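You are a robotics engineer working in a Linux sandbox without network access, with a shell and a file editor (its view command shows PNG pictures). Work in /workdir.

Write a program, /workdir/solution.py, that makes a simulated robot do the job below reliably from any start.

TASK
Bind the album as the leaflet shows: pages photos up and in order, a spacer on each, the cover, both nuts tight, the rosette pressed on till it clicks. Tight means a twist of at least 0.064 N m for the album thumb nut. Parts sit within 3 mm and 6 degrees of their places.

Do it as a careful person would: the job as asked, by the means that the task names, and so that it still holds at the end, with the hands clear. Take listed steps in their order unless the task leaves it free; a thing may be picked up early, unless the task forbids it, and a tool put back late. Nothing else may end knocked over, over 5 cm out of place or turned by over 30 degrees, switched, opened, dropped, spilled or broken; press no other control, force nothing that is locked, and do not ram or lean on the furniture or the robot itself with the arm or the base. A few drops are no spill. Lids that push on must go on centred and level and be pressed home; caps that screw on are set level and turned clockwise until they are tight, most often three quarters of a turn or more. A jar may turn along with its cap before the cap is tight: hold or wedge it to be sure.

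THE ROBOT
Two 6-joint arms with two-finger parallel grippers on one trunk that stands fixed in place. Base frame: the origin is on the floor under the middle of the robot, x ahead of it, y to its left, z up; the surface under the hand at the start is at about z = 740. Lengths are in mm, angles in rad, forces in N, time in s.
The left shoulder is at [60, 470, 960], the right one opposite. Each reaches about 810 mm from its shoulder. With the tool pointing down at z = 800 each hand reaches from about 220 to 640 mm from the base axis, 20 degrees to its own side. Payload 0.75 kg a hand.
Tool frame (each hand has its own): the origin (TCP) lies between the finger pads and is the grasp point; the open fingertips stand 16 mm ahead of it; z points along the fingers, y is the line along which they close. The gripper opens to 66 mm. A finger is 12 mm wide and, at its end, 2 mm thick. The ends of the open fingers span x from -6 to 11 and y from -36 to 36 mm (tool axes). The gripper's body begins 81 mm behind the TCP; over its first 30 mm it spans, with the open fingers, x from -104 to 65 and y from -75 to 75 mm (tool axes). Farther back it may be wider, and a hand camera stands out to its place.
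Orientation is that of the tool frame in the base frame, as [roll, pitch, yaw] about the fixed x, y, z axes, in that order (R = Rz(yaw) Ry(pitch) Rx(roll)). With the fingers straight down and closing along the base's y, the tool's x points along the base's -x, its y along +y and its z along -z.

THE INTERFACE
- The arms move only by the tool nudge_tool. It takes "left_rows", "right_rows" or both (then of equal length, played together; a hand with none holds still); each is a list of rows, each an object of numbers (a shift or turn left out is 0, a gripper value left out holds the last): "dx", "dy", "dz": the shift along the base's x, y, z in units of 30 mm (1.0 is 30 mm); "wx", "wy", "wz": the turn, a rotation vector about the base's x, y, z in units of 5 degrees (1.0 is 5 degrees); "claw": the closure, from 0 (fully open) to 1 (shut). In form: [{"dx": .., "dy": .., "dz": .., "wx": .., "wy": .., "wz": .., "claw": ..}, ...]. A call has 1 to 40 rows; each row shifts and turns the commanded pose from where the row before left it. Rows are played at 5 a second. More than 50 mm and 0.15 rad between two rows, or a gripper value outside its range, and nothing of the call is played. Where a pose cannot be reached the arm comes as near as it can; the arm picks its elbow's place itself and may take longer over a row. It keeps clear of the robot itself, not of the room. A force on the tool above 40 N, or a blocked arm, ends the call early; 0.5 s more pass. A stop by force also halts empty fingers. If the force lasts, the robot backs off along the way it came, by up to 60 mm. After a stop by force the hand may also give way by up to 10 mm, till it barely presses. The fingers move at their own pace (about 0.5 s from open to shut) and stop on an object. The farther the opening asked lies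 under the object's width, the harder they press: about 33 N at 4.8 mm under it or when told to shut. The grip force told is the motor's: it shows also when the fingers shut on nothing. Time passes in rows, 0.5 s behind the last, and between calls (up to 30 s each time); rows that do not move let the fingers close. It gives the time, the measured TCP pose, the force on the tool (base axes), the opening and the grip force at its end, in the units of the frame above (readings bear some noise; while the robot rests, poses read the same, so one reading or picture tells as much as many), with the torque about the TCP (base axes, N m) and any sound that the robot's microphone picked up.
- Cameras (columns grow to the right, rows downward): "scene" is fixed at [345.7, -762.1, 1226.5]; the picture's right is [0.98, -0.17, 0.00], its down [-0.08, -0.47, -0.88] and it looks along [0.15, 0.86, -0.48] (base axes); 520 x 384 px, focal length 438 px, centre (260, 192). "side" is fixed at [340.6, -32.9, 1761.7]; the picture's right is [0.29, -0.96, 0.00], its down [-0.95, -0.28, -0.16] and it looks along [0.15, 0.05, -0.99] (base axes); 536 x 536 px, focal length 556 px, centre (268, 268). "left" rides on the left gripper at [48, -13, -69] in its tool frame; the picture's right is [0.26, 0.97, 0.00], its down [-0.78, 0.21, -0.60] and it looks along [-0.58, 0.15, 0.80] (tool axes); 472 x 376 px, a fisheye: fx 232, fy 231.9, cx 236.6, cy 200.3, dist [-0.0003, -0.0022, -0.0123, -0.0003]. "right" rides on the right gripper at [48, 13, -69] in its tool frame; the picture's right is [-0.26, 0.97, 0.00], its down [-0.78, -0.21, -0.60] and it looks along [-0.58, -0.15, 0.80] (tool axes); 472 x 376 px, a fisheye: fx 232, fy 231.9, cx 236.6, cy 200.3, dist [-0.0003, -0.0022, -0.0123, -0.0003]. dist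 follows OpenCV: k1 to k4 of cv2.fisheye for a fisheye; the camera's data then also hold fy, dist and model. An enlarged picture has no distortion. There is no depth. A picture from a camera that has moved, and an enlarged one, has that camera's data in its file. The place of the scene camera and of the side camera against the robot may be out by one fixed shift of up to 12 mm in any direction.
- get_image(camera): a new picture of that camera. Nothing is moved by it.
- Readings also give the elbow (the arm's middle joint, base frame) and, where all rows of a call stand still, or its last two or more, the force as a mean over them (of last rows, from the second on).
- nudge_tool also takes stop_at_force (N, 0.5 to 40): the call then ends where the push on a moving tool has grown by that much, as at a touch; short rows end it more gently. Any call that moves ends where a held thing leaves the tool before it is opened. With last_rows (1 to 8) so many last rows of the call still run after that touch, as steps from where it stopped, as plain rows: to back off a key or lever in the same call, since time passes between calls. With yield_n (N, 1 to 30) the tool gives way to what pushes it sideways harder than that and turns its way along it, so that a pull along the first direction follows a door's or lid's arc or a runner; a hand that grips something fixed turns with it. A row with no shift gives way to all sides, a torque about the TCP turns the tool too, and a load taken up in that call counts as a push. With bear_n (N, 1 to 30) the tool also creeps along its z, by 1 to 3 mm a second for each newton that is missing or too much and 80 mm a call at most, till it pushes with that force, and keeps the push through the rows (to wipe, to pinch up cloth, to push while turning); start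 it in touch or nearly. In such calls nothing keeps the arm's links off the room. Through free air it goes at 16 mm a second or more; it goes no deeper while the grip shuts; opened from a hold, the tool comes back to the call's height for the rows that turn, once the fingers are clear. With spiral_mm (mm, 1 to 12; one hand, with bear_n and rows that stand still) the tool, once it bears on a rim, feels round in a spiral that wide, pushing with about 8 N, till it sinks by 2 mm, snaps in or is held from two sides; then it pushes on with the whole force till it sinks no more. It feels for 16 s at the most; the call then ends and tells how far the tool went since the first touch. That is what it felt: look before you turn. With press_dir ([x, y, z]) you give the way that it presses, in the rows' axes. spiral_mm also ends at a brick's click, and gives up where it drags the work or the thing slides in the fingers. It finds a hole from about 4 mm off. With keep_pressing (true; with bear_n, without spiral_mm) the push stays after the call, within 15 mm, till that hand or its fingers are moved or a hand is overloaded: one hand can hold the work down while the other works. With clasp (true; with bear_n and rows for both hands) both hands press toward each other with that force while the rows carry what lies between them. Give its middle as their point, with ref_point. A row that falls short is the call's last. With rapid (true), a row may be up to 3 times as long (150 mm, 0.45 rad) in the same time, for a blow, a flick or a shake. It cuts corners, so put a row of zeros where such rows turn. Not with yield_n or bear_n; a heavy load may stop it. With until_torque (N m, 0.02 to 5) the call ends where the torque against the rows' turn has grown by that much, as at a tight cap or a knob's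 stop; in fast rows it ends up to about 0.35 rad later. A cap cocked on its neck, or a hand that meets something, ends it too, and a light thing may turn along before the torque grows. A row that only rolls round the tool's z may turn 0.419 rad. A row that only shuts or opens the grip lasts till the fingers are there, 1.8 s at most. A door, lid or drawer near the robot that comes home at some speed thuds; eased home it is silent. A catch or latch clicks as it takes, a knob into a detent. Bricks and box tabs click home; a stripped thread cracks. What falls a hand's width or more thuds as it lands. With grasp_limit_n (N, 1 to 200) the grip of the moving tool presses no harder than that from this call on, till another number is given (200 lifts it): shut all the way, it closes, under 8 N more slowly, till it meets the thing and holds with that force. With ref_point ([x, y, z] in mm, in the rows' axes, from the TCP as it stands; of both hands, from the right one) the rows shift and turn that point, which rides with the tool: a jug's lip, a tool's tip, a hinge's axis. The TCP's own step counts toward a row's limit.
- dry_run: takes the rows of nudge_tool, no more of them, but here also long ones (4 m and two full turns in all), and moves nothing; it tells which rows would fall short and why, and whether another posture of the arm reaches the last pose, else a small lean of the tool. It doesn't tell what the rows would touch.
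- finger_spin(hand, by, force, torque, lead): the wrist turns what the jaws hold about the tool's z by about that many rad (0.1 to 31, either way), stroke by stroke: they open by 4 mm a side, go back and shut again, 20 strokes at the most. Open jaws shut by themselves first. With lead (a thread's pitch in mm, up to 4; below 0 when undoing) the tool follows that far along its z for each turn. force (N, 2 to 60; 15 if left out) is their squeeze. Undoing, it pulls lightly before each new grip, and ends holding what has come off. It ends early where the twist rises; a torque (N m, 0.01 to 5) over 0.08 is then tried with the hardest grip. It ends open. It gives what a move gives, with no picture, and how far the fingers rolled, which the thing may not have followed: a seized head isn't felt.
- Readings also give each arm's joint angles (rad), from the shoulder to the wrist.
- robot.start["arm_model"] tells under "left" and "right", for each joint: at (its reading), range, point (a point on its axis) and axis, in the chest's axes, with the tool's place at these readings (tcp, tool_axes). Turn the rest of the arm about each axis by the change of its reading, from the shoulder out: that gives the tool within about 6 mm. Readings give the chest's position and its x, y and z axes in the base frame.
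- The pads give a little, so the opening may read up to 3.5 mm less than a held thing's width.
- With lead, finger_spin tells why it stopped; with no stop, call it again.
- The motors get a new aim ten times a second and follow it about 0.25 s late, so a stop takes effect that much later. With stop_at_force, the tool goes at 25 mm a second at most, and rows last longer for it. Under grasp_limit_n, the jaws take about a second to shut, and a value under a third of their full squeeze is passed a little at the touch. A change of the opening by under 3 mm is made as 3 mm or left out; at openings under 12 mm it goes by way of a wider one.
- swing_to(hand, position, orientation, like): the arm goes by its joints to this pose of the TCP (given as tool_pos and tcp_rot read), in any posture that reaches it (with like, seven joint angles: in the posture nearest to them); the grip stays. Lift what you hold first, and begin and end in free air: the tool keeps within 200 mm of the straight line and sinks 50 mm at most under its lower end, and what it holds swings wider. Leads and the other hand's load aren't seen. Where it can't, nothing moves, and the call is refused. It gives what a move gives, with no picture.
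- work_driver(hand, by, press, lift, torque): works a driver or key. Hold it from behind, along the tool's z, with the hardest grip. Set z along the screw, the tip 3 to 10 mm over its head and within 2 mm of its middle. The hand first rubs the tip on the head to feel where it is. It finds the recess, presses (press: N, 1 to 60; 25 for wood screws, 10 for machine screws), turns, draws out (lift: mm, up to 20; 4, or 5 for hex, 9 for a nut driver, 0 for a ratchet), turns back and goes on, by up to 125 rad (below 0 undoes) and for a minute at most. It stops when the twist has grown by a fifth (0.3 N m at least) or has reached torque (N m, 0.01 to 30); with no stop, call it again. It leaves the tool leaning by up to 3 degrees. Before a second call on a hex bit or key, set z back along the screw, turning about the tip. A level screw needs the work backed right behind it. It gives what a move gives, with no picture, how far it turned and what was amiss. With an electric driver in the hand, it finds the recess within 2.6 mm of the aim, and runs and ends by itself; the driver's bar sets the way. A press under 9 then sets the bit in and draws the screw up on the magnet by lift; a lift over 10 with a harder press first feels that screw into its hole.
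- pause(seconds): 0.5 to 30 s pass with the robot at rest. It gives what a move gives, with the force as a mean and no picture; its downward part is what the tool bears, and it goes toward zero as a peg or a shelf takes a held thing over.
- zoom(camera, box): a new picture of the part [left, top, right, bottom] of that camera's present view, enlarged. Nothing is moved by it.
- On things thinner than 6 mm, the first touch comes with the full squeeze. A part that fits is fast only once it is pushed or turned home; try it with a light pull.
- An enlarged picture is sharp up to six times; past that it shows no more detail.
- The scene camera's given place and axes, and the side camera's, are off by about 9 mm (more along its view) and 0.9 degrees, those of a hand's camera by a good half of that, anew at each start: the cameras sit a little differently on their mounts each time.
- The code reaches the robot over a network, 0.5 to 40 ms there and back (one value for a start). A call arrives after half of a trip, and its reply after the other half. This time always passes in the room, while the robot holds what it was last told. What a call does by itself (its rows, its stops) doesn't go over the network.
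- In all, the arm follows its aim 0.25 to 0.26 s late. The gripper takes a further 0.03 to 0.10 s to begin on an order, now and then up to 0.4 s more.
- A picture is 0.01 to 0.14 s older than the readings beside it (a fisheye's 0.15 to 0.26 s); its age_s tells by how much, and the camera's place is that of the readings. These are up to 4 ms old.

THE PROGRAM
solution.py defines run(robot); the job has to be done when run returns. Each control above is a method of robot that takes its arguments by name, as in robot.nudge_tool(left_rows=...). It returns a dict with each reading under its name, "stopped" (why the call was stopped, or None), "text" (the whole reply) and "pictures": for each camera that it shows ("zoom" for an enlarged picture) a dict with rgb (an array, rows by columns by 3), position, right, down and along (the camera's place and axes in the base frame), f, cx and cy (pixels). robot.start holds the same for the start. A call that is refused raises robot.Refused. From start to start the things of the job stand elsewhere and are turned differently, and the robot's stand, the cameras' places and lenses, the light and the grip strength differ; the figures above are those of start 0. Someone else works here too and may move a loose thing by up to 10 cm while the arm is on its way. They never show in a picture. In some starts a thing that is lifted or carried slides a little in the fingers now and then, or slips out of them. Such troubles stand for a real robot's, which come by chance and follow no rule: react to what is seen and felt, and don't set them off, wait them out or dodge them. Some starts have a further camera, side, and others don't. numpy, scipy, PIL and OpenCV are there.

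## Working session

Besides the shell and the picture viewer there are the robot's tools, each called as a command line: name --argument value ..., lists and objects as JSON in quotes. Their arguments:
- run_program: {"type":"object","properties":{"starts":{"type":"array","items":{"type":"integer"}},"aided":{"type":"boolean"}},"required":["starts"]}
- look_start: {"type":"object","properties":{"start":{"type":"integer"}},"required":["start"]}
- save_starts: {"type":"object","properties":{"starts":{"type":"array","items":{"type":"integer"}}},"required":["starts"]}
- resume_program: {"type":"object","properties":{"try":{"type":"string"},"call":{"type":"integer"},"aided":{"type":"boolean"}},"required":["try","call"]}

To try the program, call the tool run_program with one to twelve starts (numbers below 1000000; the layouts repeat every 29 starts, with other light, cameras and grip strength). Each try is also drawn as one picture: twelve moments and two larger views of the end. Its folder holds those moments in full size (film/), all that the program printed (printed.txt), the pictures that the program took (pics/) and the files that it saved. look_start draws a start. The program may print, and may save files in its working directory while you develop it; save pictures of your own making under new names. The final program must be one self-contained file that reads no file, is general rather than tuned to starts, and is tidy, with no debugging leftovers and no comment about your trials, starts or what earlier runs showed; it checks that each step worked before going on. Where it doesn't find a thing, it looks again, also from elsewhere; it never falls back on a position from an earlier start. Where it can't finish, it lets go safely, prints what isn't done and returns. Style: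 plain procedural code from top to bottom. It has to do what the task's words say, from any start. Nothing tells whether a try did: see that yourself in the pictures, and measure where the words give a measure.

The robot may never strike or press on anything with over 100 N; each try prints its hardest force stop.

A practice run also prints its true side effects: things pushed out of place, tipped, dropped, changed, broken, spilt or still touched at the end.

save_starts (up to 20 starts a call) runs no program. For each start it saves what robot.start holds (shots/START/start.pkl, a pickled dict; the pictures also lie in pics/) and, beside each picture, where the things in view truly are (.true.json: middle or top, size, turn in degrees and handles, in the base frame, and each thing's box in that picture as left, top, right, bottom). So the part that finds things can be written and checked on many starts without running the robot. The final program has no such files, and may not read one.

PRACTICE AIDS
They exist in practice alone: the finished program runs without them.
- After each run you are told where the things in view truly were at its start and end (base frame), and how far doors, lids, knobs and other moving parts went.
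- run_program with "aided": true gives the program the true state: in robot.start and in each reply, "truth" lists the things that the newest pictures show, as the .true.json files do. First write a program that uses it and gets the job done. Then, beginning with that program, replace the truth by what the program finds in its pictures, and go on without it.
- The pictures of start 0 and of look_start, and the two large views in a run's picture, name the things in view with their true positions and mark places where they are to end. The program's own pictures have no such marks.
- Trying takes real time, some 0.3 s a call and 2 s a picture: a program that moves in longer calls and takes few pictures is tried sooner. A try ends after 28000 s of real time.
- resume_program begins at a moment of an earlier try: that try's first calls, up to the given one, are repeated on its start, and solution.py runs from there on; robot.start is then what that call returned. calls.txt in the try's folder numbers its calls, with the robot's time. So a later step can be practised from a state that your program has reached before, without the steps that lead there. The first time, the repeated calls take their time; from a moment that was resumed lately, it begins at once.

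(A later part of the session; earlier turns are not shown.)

```bash
cd /workdir && awk '/CHECKPOINT stack_up front/{f=1} f' runs/037_start23/printed.txt | cut -c1-190 | head -130
```

```text
CHECKPOINT stack_up front cover call 332 real 1304
  plan nut 17.4 right [31, 0, 0, -2.5] -22.0 (array([-125.,  -71.,    0.]), np.float64(0.0)) hind 0.0
  sight nut 0.95 [ 4.5 -2.7 -1.8  6.5 16.1 -0. ]
  pick nut [-3.4  0.4 -4.6 -6.2 31.6 -0.8] [-3.4  0.4 -4.6 -6.2 31.6 -0.8] 32.0
  plan nut 15.2 right [39, 0, 0, -2.5] -90.0 None hind 0.0
  sight nut 0.95 [ 0.  -0.2 -2.   8.6 -1.3  0. ]
  pick nut [0.4 0.3 1.4 3.  0.1 4.3] [ 0.4  0.2  1.2  2.8 -1.9  1.4] 17.2
  hold 1.0 [-0.2  0.  -0.  -0.1  1.4 -0. ] 17.2
  post 0.91 [0.2 0.2 0. ] 14
  above [-0.3  0.4 12.5 -1.8 -2.7  4.7]
  above [ 0.4 -2.5  3.1 -5.2  3.3 -9.4]
  hold 1.0 [-0.   0.1 -0.   1.   0.5 -0. ] 17.2
  hold 1.0 [ 0.  -0.1 -0.   0.6  0.6 -0. ] 17.2
  in [ 0.3 -0.1 -1.6  1.1  1.9  0.3]
  started [ 0.03  2.11 -2.37] [546  21 788] -130 1 | [506   1 765] -90 0 |
  nut 1.0 [0.6 0.2] 34.3 [-563.    -2.4] [546  20 788] -130 0 | [506   0 765] -90 0 |
   shut [-0.4 -1.5 -4.5] 16.8  turn 39.0 [ 1.3 -0.3 -0.3] -0.02 876.1 [546  20 788] -167 0 | [505   0 765] -90 0 |
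   shut [-0.2 -0.9 -3.3] 17.2  turn 39.0 [ 1.2  0.  -0.1] 0.01 883.8 [545  21 788] 154 1 | [505   0 765] -90 1 |
   shut [ 0.9 -0.4 -1.4] 17.2  turn 40.0 [ 0.6 -0.6  0.2] -0.08 891.4 [545  20 788] 113 1 | [505   0 765] -90 0 |
   shut [ 0.8 -1.  -1.2] 17.2  turn 39.0 [ 0.5 -0.5 -0.2] -0.05 898.8 [545  20 788] 74 1 | [505   0 765] -90 1 |
   shut [ 0.5 -0.6 -0.1] 17.2  turn 40.0 [-0.3 -0.2 -0.2] -0.05 906.4 [545  21 788] 31 1 | [505   0 765] -90 1 |
   shut [ 0.5 -0.1 -0.3] 17.2  turn 39.0 [-0.8  0.3 -0.4] -0.1 914.0 [545  21 788] -13 1 | [505   1 765] -90 1 |
   shut [ 0.  -0.3 -0.4] 17.2  turn 40.0 [-0.7  0.4 -0.2] -0.05 921.7 [544  21 788] -59 1 | [504   1 765] -90 1 |
  nut 1.0 [-0.7 -0.4] 33.1 [-562.8   -3.2] [544  20 788] -59 0 | [504   0 765] -90 0 |
   shut [ 0.5 -0.2  2.1] 17.2  turn 39.0 [-1.4 -0.3  0.1] 0.03 930.0 [544  21 788] -103 1 | [504   0 766] -90 1 |
   shut [0.3 0.1 1. ] 17.2  turn 39.0 [-1.   0.3 -0.1] -0.07 935.8 [545  21 788] -150 1 | [504   1 765] -90 1 |
   shut [0.2 0.1 0.2] 17.2  turn 39.0 [-1.2  0.4 -0.3] -0.03 941.8 [544  21 787] 166 1 | [504   1 765] -90 1 |
   shut [-0.3 -0.4  0.7] 17.2  turn 39.0 [-0.9  0.7 -0.4] -0.04 947.8 [544  21 787] 123 1 | [504   1 765] -90 1 |
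   shut [ 0.1 -0.7 -0.6] 17.2  turn 39.0 [-0.6  0.8 -0.2] 0.0 953.8 [544  22 787] 79 1 | [504   1 765] -90 1 |
   shut [-0.  -0.2 -0.2] 17.2  turn 39.0 [-0.8  0.6 -0.1] -0.06 959.9 [544  21 787] 35 1 | [504   1 765] -90 1 |
   shut [-1.  -0.1 -0.8] 17.2  turn 39.0 [-0.9  0.7  0.2] -0.09 965.7 [544  21 787] -11 2 | [504   1 766] -90 2 |
  nut 1.0 [ 0.5 -0.2] 32.4 [-562.2   -3. ] [544  20 787] -11 0 | [504   1 765] -90 0 |
   shut [ 0.4  0.4 -0.3] 17.2  turn 39.0 [-0.3  0.6  0.2] 0.03 973.5 [544  21 787] -49 1 | [504   1 765] -90 1 |
   shut [-0.   0.2 -0.7] 17.2  turn 39.0 [-0.2  0.8  0.1] -0.05 979.5 [544  22 787] -91 1 | [504   1 765] -90 1 |
   shut [-0.2  0.  -0.1] 16.8  turn 39.0 [0.  0.5 0.4] 0.01 985.6 [543  21 787] -132 1 | [503   1 765] -90 1 |
   shut [-0.6  0.4  0.7] 17.2  turn 39.0 [-0.6  0.3  0.6] -0.03 991.6 [543  21 787] -173 1 | [503   1 765] -90 1 |
   shut [-0.8  0.4  0.1] 17.2  turn 39.0 [-0.5  0.7 -0.2] -0.0 997.7 [544  22 787] 143 1 | [504   1 766] -90 1 |
   shut [0.  0.5 0. ] 17.2  turn 39.0 [0.2 0.5 0.3] -0.0 1003.5 [544  21 787] 105 1 | [503   1 765] -90 1 |
   shut [-0.7  0.6  0.5] 17.2  turn 39.0 [-0.5  0.1  0. ] 0.02 1009.5 [543  21 787] 64 1 | [503   1 765] -90 1 |
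  nut 1.0 [-0.  0.] 32.6 [-561.3   -3.3] [544  21 786] 64 0 | [503   1 765] -90 0 |
   shut [ 0.2 -0.2 -0.1] 17.2  turn 39.0 [-0.3 -0.2  0.2] -0.09 1017.6 [543  21 787] 22 1 | [503   1 765] -90 1 |
   shut [ 0.4 -0.4 -0.1] 17.2  turn 39.0 [-0.1 -0.2  0.1] 0.03 1023.6 [543  21 786] -19 0 | [503   1 765] -90 0 |
   shut [ 0.1 -0.1  0.4] 17.2  turn 39.0 [-0.5 -0.1  0.4] 0.01 1029.4 [543  21 786] -61 1 | [503   1 765] -90 1 |
   shut [ 0.2 -0.3  1.1] 17.2  turn 38.0 [ 0.1  0.2 -0.4] 0.03 1035.5 [544  22 786] -102 1 | [503   2 766] -90 1 |
   shut [-0.3  0.5  0.5] 17.2  turn 39.0 [-0.   0.3 -0.5] -0.09 1041.5 [543  22 786] -143 1 | [503   2 765] -90 1 |
   shut [-0.  -0.4 -0.7] 17.2  turn 39.0 [0.1 0.2 0.1] -0.12 1047.6 [543  22 786] 177 1 | [503   2 765] -90 1 |
   shut [-0.4 -0.1 -0.4] 16.8  turn 39.0 [-0.2  0.1  0.2] -0.01 1053.6 [543  21 786] 137 1 | [502   1 765] -90 1 |
  nut 1.0 [-0.5 -0.3] 32.2 [-560.6   -3.4] [543  21 786] 137 0 | [502   1 765] -90 0 |
   shut [ 0.2 -0.4 -0.9] 17.2  turn 39.0 [ 0.1  0.4 -0. ] 0.07 1061.4 [543  22 786] 94 1 | [503   2 765] -90 1 |
   shut [0.6 0.3 0. ] 17.2  turn 39.0 [-0.1  0.5 -0.1] -0.0 1067.4 [543  22 786] 51 1 | [503   2 765] -90 1 |
   shut [ 0.1  0.2 -0.2] 17.2  turn 38.0 [-0.3  0.6 -0.1] 0.07 1073.4 [542  22 785] 15 1 | [502   2 765] -90 0 |
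   shut [-0.1  0.6  0.8] 17.2  turn 39.0 [-0.9  0.6  0.1] -0.15 1079.7 [542  22 785] -29 1 | [502   2 765] -90 1 |
   shut [-0.1  0.4  0.3] 17.2  turn 38.0 [-1.   0.8 -0.1] 0.0 1085.7 [541  22 785] -69 1 | [501   2 765] -90 1 |
   shut [-0.4  0.1  0.1] 17.2  turn 38.0 [-0.6  0.6 -0.2] -0.08 1091.8 [542  22 785] -107 0 | [502   2 765] -90 0 |
   shut [-1.   0.2 -0.3] 17.2  turn 39.0 [-0.4  0.4  0.3] -0.07 1098.0 [541  22 785] -146 0 | [501   2 765] -90 0 |
  nut 1.0 [0.2 0.1] 31.4 [-559.3   -3.7] [541  22 785] -147 0 | [501   2 765] -90 0 |
   shut [ 0.4 -0.4  0.2] 17.2  turn 39.0 [-0.4  0.4  0.2] -0.04 1106.3 [541  23 785] 170 1 | [501   3 765] -90 1 |
   shut [ 0.3 -0.  -0.1] 17.2  turn 39.0 [-0.6 -0.2  0.6] -0.01 1112.3 [541  22 785] 130 0 | [501   2 765] -90 0 |
   shut [-0.   0.6 -0.1] 17.2  turn 39.0 [-0.7  0.5  0. ] -0.15 1118.3 [541  23 785] 86 1 | [501   3 765] -90 1 |
   shut [-0.4  0.1 -0.6] 16.8  turn 39.0 [-0.3 -0.2  0. ] -0.09 1124.3 [541  22 785] 46 0 | [501   2 765] -90 0 |
  nut 1.0 [-0.2  0. ] 30.9 [-558.9   -4.1] [541  22 785] 46 0 | [501   2 765] -90 0 |
  tight? 4.22 0.9 31.4 -0.028 [ 4. -8.  4. -6. -2.  7.] [ 4.   -3.91  0.  ]
   shut [-0.  -0.4 -0.3] 17.2  turn 39.0 [-0.7  0.   0.2] 0.08 1132.2 [540  23 785] 3 1 | [500   3 765] -90 1 |
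   shut [ 0.3 -0.3  0.6] 16.8  turn 38.0 [-0.7  0.   0. ] -0.11 1138.0 [541  23 785] -42 1 | [501   3 765] -90 1 |
   shut [ 0.  -0.   0.2] 17.2  turn 39.0 [-1.  -0.3 -0. ] -0.1 1143.8 [541  23 785] -82 0 | [501   3 765] -90 0 |
   shut [-0.1  0.2  0.1] 17.2  turn 39.0 [-0.5 -0.   0.1] -0.07 1149.8 [541  23 785] -127 1 | [500   3 765] -90 1 |
  nut 1.0 [0.2 0.1] 30.5 [-558.7   -4.3] [541  23 784] -127 0 | [501   3 765] -90 0 |
  tight? 4.65 1.03 30.9 -0.039 [ 4. -7.  3. -2. -0.  3.] [ 4.   -3.77  0.  ]
   shut [ 0.2 -0.1  0.1] 17.2  turn 39.0 [-0.6 -0.2  0. ] -0.11 1157.7 [540  23 784] -166 0 | [500   3 765] -90 0 |
   shut [ 0.1 -0.2  0.1] 17.2  turn 39.0 [-0.6  0.1 -0.1] -0.11 1163.6 [541  23 784] 151 1 | [500   3 765] -90 1 |
   shut [-0.2 -0.  -0.5] 16.8  turn 39.0 [-0.3  0.  -0.2] -0.13 1169.6 [540  23 784] 110 1 | [500   3 765] -90 1 |
   shut [-0.5 -0.2 -0.3] 17.2  turn 38.0 [-0.3  0.1 -0.1] 0.01 1175.6 [540  23 784] 70 1 | [500   3 765] -90 1 |
  nut 1.0 [0.2 0. ] 29.9 [-558.1   -4.2] [540  23 784] 70 0 | [500   3 765] -90 0 |
  tight? 5.08 1.07 30.5 -0.054 [ 5. -6.  2. -5. -2.  6.] [ 4.  -3.8  0. ]
   shut [0.2 0.  0.1] 17.2  turn 39.0 [-0.3 -0.2  0.2] 0.0 1183.7 [540  23 784] 27 1 | [500   3 765] -90 1 |
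   shut [-0.1  0.2 -0. ] 16.8  turn 39.0 [-0.3  0.4 -0.3] -0.08 1189.8 [540  24 784] -12 1 | [499   3 765] -90 1 |
   shut [ 0.   0.5 -0. ] 17.2  turn 39.0 [-0.6  0.2  0.1] -0.11 1195.6 [539  23 784] -54 1 | [499   3 765] -90 1 |
   shut [-0.4  0.2  0.5] 17.2  turn 38.0 [ 0.  -0.4 -0.3] 0.07 1201.8 [540  23 784] -91 0 | [500   3 765] -90 0 |
  nut 1.0 [ 0.  -0.1] 29.6 [-557.7   -4.5] [540  23 783] -91 0 | [500   3 765] -90 0 |
  tight? 5.51 1.09 29.9 -0.038 [ 4. -7.  4.  1. -2.  2.] [ 3.99 -3.8   0.  ]
   shut [-0.1 -0.2 -0.4] 17.2  turn 38.0 [-0.  -0.2  0.5] 0.08 1210.0 [539  23 784] -91 0 | [499   3 765] -90 0 |
   shut [-0.2  0.3 -0.1] 17.2  turn 37.0 [-0.  -0.4  0.4] 0.08 1216.0 [539  23 784] -91 0 | [499   3 765] -90 0 |
   shut [-0.3  0.2 -0.4] 17.2  turn 39.0 [-0.2 -0.2  0.1] 0.11 1221.8 [539  23 784] -91 0 | [499   3 765] -90 0 |
   shut [-0.3  0.1 -0.1] 17.2  turn 37.0 [-0.  -0.   0.2] 0.12 1227.8 [539  23 784] -91 0 | [499   4 765] -90 0 |
  nut 1.0 [-0.4 -0.1] 29.7 [-556.8   -4.5] [539  23 783] -91 0 | [499   4 765] -90 0 |
  tight? 5.93 1.04 29.7 0.039 [ 3. -7.  4. -0. -3.  2.] [ 4.   -3.39  0.  ]
   shut [-0.2  0.3 -0.1] 17.2  turn 38.0 [ 0.3 -0.5 -0.4] 0.14 1235.8 [539  23 784] -91 0 | [499   4 765] -90 0 |
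   shut [ 0.1 -0.4 -0.1] 17.2  turn 39.0 [ 0.5 -0.3 -0.2] 0.11 1242.0 [539  23 784] -91 0 | [499   4 765] -90 0 |
   shut [-0.2 -0.2  0.2] 17.2  turn 38.0 [-0.3 -0.  -0.1] 0.14 1247.8 [538  24 783] -91 0 | [498   4 765] -90 0 |
   shut [-0.7  0.4  0.6] 17.2  turn 38.0 [ 0.3 -0.2  0.3] 0.08 1254.2 [538  24 784] -91 0 | [497   4 765] -90 0 |
  nut 1.0 [ 0.2 -0. ] 30.0 [-555.6   -4.4] [538  24 783] -90 0 | [497   4 765] -90 0 |
  tight? 6.36 0.62 29.7 0.106 [ 4. -5.  1. -3. -1.  8.] [ 3.59 -2.92  0.  ]
   shut [ 0.3 -0.7 -0.8] 17.2  turn 38.0 [ 0.8 -0.5  0.2] 0.11 1262.4 [538  24 784] -91 0 | [497   4 765] -90 0 |
   shut [ 0.5 -0.1 -0.9] 17.2  turn 38.0 [-0.2 -0.2  0.4] 0.07 1268.4 [537  24 784] -91 0 | [497   4 765] -90 0 |
   shut [-0.4  0.2 -0.1] 17.2  turn 38.0 [-0.6 -0.   0.3] 0.03 1274.4 [537  24 784] -91 0 | [497   4 765] -90 0 |
   shut [-0.5 -0.1 -0.2] 17.2  turn 38.0 [0.3 0.1 0.3] 0.14 1280.5 [537  24 784] -91 0 | [496   5 765] -90 0 |
  nut 1.0 [0.1 0. ] 29.9 [-554.4   -5.2] [537  24 783] -90 0 | [496   5 765] -90 0 |
  tight? 6.78 0.19 29.9 0.129 [ 4. -7.  0. -1.  1.  4.] [ 3.46 -2.64  0.  ]
CHECKPOINT screw_on nut call 526 real 3581
  plan nut 8.9 right [36, 0, 0, -2.5] -15.0 None hind 0.0
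  sight nut 1.0 [ 1.4 -0.5 -0.8 13.5  6.1 -0. ]
  pick nut [-0.8 -0.3 -0.4 -5.9 13.4 -2.3] [ 0.1  0.5  0.1 -1.8  6.3 -1.5] 17.2
  INJECTED DROP nut stack 31.0 [-34. -44.  45.]
  LOOK FOR nut [-87. -42.  51.]
  locate right 483 0.88 0.11 [ 1.2 25.6  0.8  9.4 -3.7 -1. ]
  found nut False 1.0 [-2.7 59.1  4.3] [-0.7 61.4  0. ] [-0.  2.] T [-14  19  37] y0 t0 | T [-88 -43   6] y-6 t0 |
  plan nut 7.0 left [31, 0, 0, -2.5] -15.0 None hind 0.0
  sight nut 0 [0. 0. 0. 0. 0. 0.]
  LOOK FOR nut [ 1. 60. 50.]
  locate right 599 0.87 0.14 [  2.9 -25.1  -4.5 -23.1  13.5  13.7]
  found nut False 1.0 [-88.2 -42.2   0. ] [-88.2 -42.2   0. ] [0. 0.] T [-14  19  37] y0 t0 | T [-88 -43   6] y-6 t0 |
  plan nut 10.4 right [36, 0, 0, -2.5] 105.0 None hind 0.2
  locate right 220 0.89 0.11 [ 1.5 -6.1  2.1 18.9  2.1 -0.5]
  sight nut 1.0 [ 0.1 -0.4  1.1  4.4  9.8  0. ]
  pick nut [ 0.2  1.3  1.6 -3.8 12.7 10.7] [ 0.1  1.7  1.8 -1.6 14.8  8.1] 17.2
  locate right 368 0.92 0.07 [-3.2  6.4  4.2 23.9 -7.3  7.1]
  hold 1.0 [-0.5  0.  -0.   0.3  0.6 -0. ] 17.2
  post 0.88 [0.2 0.2 0. ] 23
  above [ 0.1  0.4 13.5  1.  -3.3  3.9]
  above [ 0.4 -0.6  5.5  0.9  3.2 -6. ]
  hold 1.0 [-0.   0.1 -0.   0.4  0.  -0. ] 17.2
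  hold 1.0 [ 0.  -0.  -0.   1.5  0.1 -0. ] 17.2
  in [ 0.4  0.3 -1.5 -1.  -3.1  4.3]
  started [-1.    0.87 -4.3 ] [536  25 784] -90 0 | [456  25 789] 145 0 | [496   5 765] -90 0 |
  nut 1.0 [-0.4 -0.4] 34.6 [-556.7   -1.3] [536  25 783] -90 0 | [456  24 788] 145 0 | [496   5 765] -90 0 |
   shut [ 0.4 -1.  -3.1] 17.2  turn 67.0 [ 1.6  0.1 -0.7] 0.0 1443.0 [537  25 783] -90 0 | [457  25 788] 78 0 | [497   5 765] -90 0 |
   shut [-0.7 -0.2 -2. ] 17.2  turn 66.0 [ 0.8 -0.  -0.6] 0.03 1454.2 [537  25 783] -90 0 | [457  25 788] 11 0 | [497   5 765] -90 0 |
   shut [ 0.1 -0.5 -0.8] 17.2  turn 67.0 [ 0.7 -0.  -0.6] -0.03 1465.6 [537  25 783] -90 0 | [457  25 788] -57 0 | [497   5 765] -90 0 |
   shut [ 0.2 -0.2 -0.7] 16.8  turn 67.0 [ 0.2  0.  -0.6] -0.08 1476.6 [536  25 784] -90 0 | [456  25 788] -124 0 | [496   5 765] -90 0 |
  nut 1.0 [0.4 0.2] 34.2 [-556.9   -0.6] [536  25 783] -90 0 | [456  25 788] -124 0 | [496   5 765] -90 0 |
```

```bash
cd /workdir && awk '/CHECKPOINT stack_up front/{f=1} f' runs/037_start23/printed.txt | cut -c1-190 | sed -n 130,215p
```

```text
  nut 1.0 [0.4 0.2] 34.2 [-556.9   -0.6] [536  25 783] -90 0 | [456  25 788] -124 0 | [496   5 765] -90 0 |
   shut [ 0.3 -0.7 -0.4] 17.2  turn 66.0 [ 1.1 -0.6 -0.3] -0.01 1489.5 [536  25 783] -90 0 | [456  25 787] 170 0 | [496   5 765] -90 0 |
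   shut [0.4 0.1 0.4] 17.2  turn 67.0 [-0.4  0.  -1.1] -0.04 1500.5 [536  25 784] -90 0 | [456  25 787] 101 0 | [496   5 765] -90 0 |
   shut [ 0.2 -0.2  0.5] 17.2  turn 67.0 [ 0.6 -0.3 -0.1] 0.0 1511.8 [537  25 783] -90 0 | [457  25 787] 30 0 | [497   5 765] -90 0 |
   shut [-0.6 -0.1 -0.7] 16.8  turn 66.0 [-0.3  0.  -0.3] -0.0 1522.8 [536  25 784] -90 0 | [456  25 787] -36 0 | [496   5 765] -90 0 |
  nut 1.0 [-0.2 -0. ] 33.8 [-556.4   -1.6] [536  25 783] -90 0 | [456  25 787] -36 0 | [496   5 765] -90 0 |
   shut [ 0.5 -0.6  0.8] 17.2  turn 67.0 [ 0.6 -1.4 -0.6] 0.04 1533.1 [536  25 784] -90 0 | [456  25 787] -104 0 | [496   5 765] -90 0 |
   shut [ 0.5 -0.6 -0.3] 17.2  turn 67.0 [ 0.5 -1.1 -0.3] 0.01 1541.5 [536  26 784] -90 0 | [456  25 787] -178 0 | [496   5 765] -90 0 |
   shut [ 0.5 -0.4 -0. ] 16.8  turn 67.0 [ 1.7 -1.5  0.1] 0.06 1549.9 [536  25 783] -90 0 | [456  25 786] 115 0 | [496   5 765] -90 0 |
   shut [0.8 0.  0.5] 17.2  turn 66.0 [ 0.3 -0.5 -0.4] 0.08 1558.4 [536  26 784] -90 1 | [456  26 786] 48 1 | [496   6 765] -90 1 |
  nut 1.0 [-0.2  0.1] 32.8 [-557.1   -1.3] [536  26 783] -90 0 | [456  25 786] 48 0 | [496   6 765] -90 0 |
   shut [ 0.1 -0.6  0.1] 17.2  turn 67.0 [-4.4  6.1  9.9] 0.03 1569.0 [530  32 790] -90 3 | [450  32 797] -21 3 | [489  12 773] -90 3 |
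   shut [-3.1  3.3  1.7] 17.2  turn 67.0 [-1.7  0.4 -0.2] 0.05 1577.7 [535  26 789] -90 1 | [455  26 792] -86 1 | [495   6 770] -90 1 |
   shut [ 1.4 -0.8  1.6] 16.8  turn 67.0 [ 1.  -2.8 -2.4] -0.04 1586.3 [533  24 791] -90 3 | [453  24 789] -150 3 | [494   5 770] -90 3 |
   shut [ 0.2 -0.8 -1.3] 16.8  turn 66.0 [ 1.2 -0.5 -0.4] 0.0 1594.7 [535  26 784] -90 1 | [455  26 786] 143 1 | [495   5 765] -90 1 |
  nut 1.0 [ 0.  -0.2] 32.5 [-556.9   -1.4] [535  25 783] -90 0 | [455  25 786] 143 0 | [495   5 765] -90 0 |
   shut [-0.1 -0.4 -1.4] 17.2  turn 67.0 [0.  0.6 2.9] 0.05 1605.1 [535  26 787] -90 1 | [455  26 789] 74 1 | [495   6 768] -90 1 |
   shut [ 0.7  0.  -0.3] 17.2  turn 67.0 [0.2 0.4 3.7] 0.02 1613.6 [535  26 787] -90 0 | [455  26 789] 6 0 | [495   6 769] -90 0 |
   shut [-0.4  0.  -1. ] 16.8  turn 67.0 [-0.2  0.1 -0.7] 0.0 1622.3 [535  26 783] -90 0 | [455  26 785] -62 0 | [495   6 765] -90 0 |
   shut [-0.2  0.2 -0.3] 17.2  turn 66.0 [-0.  -0.3  0.1] 0.03 1630.7 [535  26 784] -90 0 | [455  26 785] -128 0 | [495   6 765] -90 0 |
  nut 1.0 [-0.1 -0. ] 31.8 [-556.1   -1.3] [535  26 783] -90 0 | [455  26 785] -128 0 | [495   6 765] -90 0 |
   shut [ 0.6 -0.5  0.7] 17.2  turn 67.0 [ 0.   0.1 -0.5] -0.01 1641.4 [535  26 784] -90 0 | [455  26 785] 160 1 | [495   6 765] -90 0 |
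   shut [ 0.2 -0.9  0.5] 17.2  turn 66.0 [ 0.1 -0.7 -0.6] -0.08 1649.8 [535  26 784] -90 1 | [455  25 785] 88 1 | [495   5 765] -90 1 |
  nut 1.0 [ 0.1 -0.7] 30.9 [-556.    -2.2] [535  25 783] -90 0 | [455  25 785] 88 0 | [495   5 765] -90 0 |
  tight? 4.07 0.94 31.8 -0.005 [ 4. -4.  0.  3. -2. -5.] [-1.81  0.98  0.  ]
   shut [ 0.1  0.2 -0.1] 17.2  turn 66.0 [ 0.5  0.3 -0.1] 0.01 1659.9 [535  26 784] -90 0 | [455  26 785] 23 0 | [495   6 765] -90 0 |
   shut [-0.2  0.3 -0.4] 17.2  turn 66.0 [-0.3  0.5 -0.1] -0.0 1668.4 [535  26 784] -90 0 | [455  26 785] -47 1 | [495   6 765] -90 0 |
  nut 1.0 [0.  0.4] 30.8 [-555.9   -1.7] [535  26 783] -90 0 | [455  25 785] -47 0 | [495   6 765] -90 0 |
  tight? 4.44 1.23 30.9 -0.014 [ 4. -5.  1.  5. -2. -7.] [-1.87  0.57  0.  ]
   shut [0.1 0.6 0.8] 17.2  turn 67.0 [-1.  -0.2 -0.6] 0.0 1678.8 [535  26 784] -90 1 | [455  26 785] -123 1 | [495   5 765] -90 1 |
   shut [ 0.  -0.5  0.4] 17.2  turn 66.0 [ 0.6 -0.5 -0.5] -0.02 1687.3 [535  26 784] -90 0 | [455  26 784] 172 0 | [495   6 765] -90 0 |
  nut 1.0 [-0.1  0.3] 30.7 [-556.2   -1.5] [535  26 783] -90 0 | [455  26 784] 172 0 | [495   6 765] -90 0 |
  tight? 4.81 0.99 30.8 -0.022 [ 4. -3. -0.  4.  1. -7.] [-1.66  0.9   0.  ]
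   shut [-0.  -0.3 -0.8] 17.2  turn 66.0 [ 0.1 -0.1 -0.3] -0.02 1697.5 [535  27 784] -90 1 | [455  27 784] 102 1 | [495   6 765] -90 1 |
   shut [ 0.4 -0.6 -0.7] 17.2  turn 67.0 [ 0.1 -0.8 -0.1] -0.05 1705.9 [535  26 784] -90 1 | [455  26 784] 28 1 | [495   6 765] -90 1 |
  nut 1.0 [-0.  -0.3] 30.3 [-556.3   -2.3] [535  26 783] -90 0 | [455  26 784] 28 0 | [495   6 765] -90 0 |
  tight? 5.18 0.9 30.7 -0.019 [ 6. -4. -1. -4.  1.  3.] [-1.77  1.32  0.  ]
   shut [0.2 0.6 0.6] 17.2  turn 66.0 [-0.1  0.3 -0.2] 0.02 1716.3 [535  26 784] -90 0 | [455  26 784] -38 0 | [495   6 765] -90 0 |
   shut [-0.6  0.1  0. ] 17.2  turn 66.0 [-0.6  0.6  0.1] 0.04 1724.8 [535  27 784] -90 1 | [455  26 784] -107 1 | [495   6 766] -90 1 |
  nut 1.0 [-0.1 -0.1] 30.5 [-556.2   -2.5] [535  26 783] -90 0 | [455  26 784] -107 0 | [495   6 765] -90 0 |
  tight? 5.55 0.62 30.5 -0.011 [ 5. -4.  0.  5.  0. -9.] [-1.42  0.87  0.  ]
   shut [ 0.2  0.3 -0. ] 17.2  turn 66.0 [-1.2  1.9  6.1] -0.07 1735.2 [534  26 789] -91 1 | [454  28 790] -153 1 | [493   7 771] -91 1 |
   shut [-1.8  3.1  1.8] 17.2  turn 65.0 [-7.5  6.3 -0.2] 0.12 1743.8 [533  26 785] -94 3 | [453  31 789] -155 3 | [491   9 768] -93 3 |
  nut 1.0 [-1.8  2.8] 34.6 [-556.3   -1.7] [532  25 785] -92 3 | [452  28 789] -154 3 | [491   7 768] -92 3 |
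  tight? 5.91 0.26 30.5 0.001 [ 2. -4.  4.  3. -2. -7.] [ 2.93 -3.22  0.  ]
   shut [-1.6  1.3  1.8] 17.2  turn 65.0 [-1.2  2.3 -0.8] 0.13 1756.7 [532  26 785] -94 3 | [453  31 789] -155 3 | [490   9 768] -93 3 |
   shut [-0.6  1.3  1.2] 16.8  turn 65.0 [-1.7  2.2 -0. ] 0.11 1767.5 [532  26 785] -94 3 | [453  30 789] -155 3 | [490   8 768] -93 3 |
  nut 1.0 [-2.2 -3.1] 33.4 [-556.    -0.6] [530  25 784] -90 3 | [450  25 789] -152 3 | [489   5 768] -90 3 |
  tight? 6.27 -0.74 33.4 0.052 [ 0. -1.  1.  0.  3. -6.] [ 4. -4.  0.]
   shut [-0.4  0.6  1.3] 16.8  turn 65.0 [ 0.1 -1.1 -0.9] 0.18 1777.7 [529  25 784] -90 3 | [449  25 789] -152 3 | [488   5 768] -90 3 |
   shut [-1.2  0.5  1. ] 17.2  turn 65.0 [ 1.5 -1.2 -0.8] 0.18 1786.2 [529  25 784] -90 3 | [449  26 789] -152 3 | [488   5 768] -90 3 |
  nut 0.95 [-1.5  0. ] 33.9 [-555.8   -1.2] [529  25 784] -90 3 | [449  25 789] -152 3 | [488   5 768] -90 3 |
  tight? 6.63 -1.41 33.9 0.103 [-2.  1.  0.  3.  2. -6.] [ 3.17 -2.84  0.  ]
   shut [-0.5  1.   1.1] 17.2  turn 65.0 [ 5.1 -2.7 -1.3] 0.21 1799.0 [528  25 784] -90 3 | [448  25 789] -152 3 | [487   5 768] -90 3 |
   shut [-0.6  1.   0.7] 17.2  turn 65.0 [ 5.  -2.9 -0.7] 0.25 1810.2 [527  25 784] -90 3 | [447  25 789] -152 3 | [486   5 768] -90 3 |
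  nut 0.9 [-2.1 -0.1] 34.4 [-555.3   -2.6] [527  25 785] -90 3 | [447  25 789] -151 3 | [486   5 768] -90 3 |
  tight? 6.99 -1.73 33.9 0.171 [-3.  3.  0.  4.  4. -7.] [-1.85 -0.01  0.  ]
   shut [-0.5  0.  -0.5] 16.8  turn 65.0 [ 3.3 -2.2 -0.5] 0.24 1823.3 [525  25 784] -90 3 | [445  25 789] -152 3 | [484   5 768] -90 3 |
   shut [-0.3  0.5 -0.3] 17.2  turn 65.0 [ 4.2 -2.6 -0.3] 0.19 1834.5 [525  25 784] -90 3 | [445  25 789] -152 3 | [484   5 768] -90 3 |
  nut 0.92 [-5.1  1. ] 33.7 [-555.4   -2.6] [521  26 785] -90 3 | [442  26 789] -152 3 | [481   6 768] -90 3 |
  tight? 7.35 -1.34 33.9 0.204 [-4.  2.  2.  3.  1. -9.] [-4.    2.39  0.  ]
   shut [-0.  -0.4 -1.1] 16.8  turn 65.0 [ 2.7 -3.1 -0.1] 0.16 1844.7 [520  25 785] -91 3 | [440  26 789] -152 3 | [479   6 768] -90 3 |
   shut [-0.8  0.3 -0.6] 17.2  turn 67.0 [ 5.9 -4.5 -0.1] 0.05 1853.2 [519  26 785] -90 3 | [439  26 789] -152 3 | [478   6 768] -90 3 |
  nut 0.92 [-5.4  0.1] 34.5 [-555.6   -1.3] [516  27 785] -90 3 | [436  26 789] -151 3 | [475   6 768] -89 3 |
  tight? 7.72 -0.72 34.4 0.178 [-4.  0.  1.  0.  2. -3.] [-4.  4.  0.]
   shut [0.4 0.5 0.9] 17.2  turn 65.0 [ 1.8  2.6 -0.3] 0.14 1866.2 [511  13 789] -103 0 | [433  31 789] -164 0 | [468   2 771] -102 0 |
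   shut [-1.8  1.8  1.1] 16.8  turn 66.0 [ 6.6 -4.  -0.7] 0.11 1877.2 [513  22 785] -93 3 | [433  26 789] -154 3 | [471   4 769] -93 3 |
  nut 0.67 [-1.  -1.4] 52.1 [-555.2   -1.4] [507  28 785] -88 4 | [428  25 790] -149 4 | [467   6 769] -88 4 |
  LOOK FOR nut [-108.   19.   40.]
  found nut True 1.0 [-122.4   19.6   34.9] [-122.4   19.8   31. ] [0. 0.] T [-43  22  39] y2 t4 | T [-122   19   44] y-59 t4 |
  plan nut 6.9 left [25, 0, 0, -2.5] 0.0 None hind 0.0
  sight nut 1.0 [ -0.   -1.    4.6 -10.4   9.9   0. ]
  pick nut [-1.4  0.5 -3.7 -1.2  1.1 -8. ] [ -3.   -1.   -4.   -0.1   2.2 -16.8] 17.2
  hold 0.88 [ 2.4 -0.9  0.1 -0.3  1.6  0. ] 17.6
  post 0.0 [-2.6 -3.2  0. ] 30
  above [-0.1  0.1 13.7  1.7 -0.3  1.8]
  above [ 0.8  2.7 -1.5  6.2  2.4 -1.1]
  hold 0.65 [ 0.3  0.3  0.  -0.2  0.1  0. ] 17.2
  hold 0.56 [-0.  -0.1  0.  -0.3  0.1  0. ] 17.2
  in [-3.  -1.9 -2.8  1.1  2.8 -2.1]
  above [0.3 2.7 7.8 8.  4.8 4.3]
  above [-0.8 -0.2  4.5 -2.1  2.4 -2. ]
  hold 0.78 [-0.1  0.1  0.  -0.3  0.2  0. ] 17.2
  hold 0.53 [-0.  -0.1  0.  -0.3  0.   0. ] 17.2
  in [-1.8 -1.6 -5.4  1.3  0.8 -2. ]
  started [-1.97 -0.27 -7.4 ] [496 -43 789] -148 1 | [453  24 789] 151 1 | [457 -20 771] -148 1 |
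```

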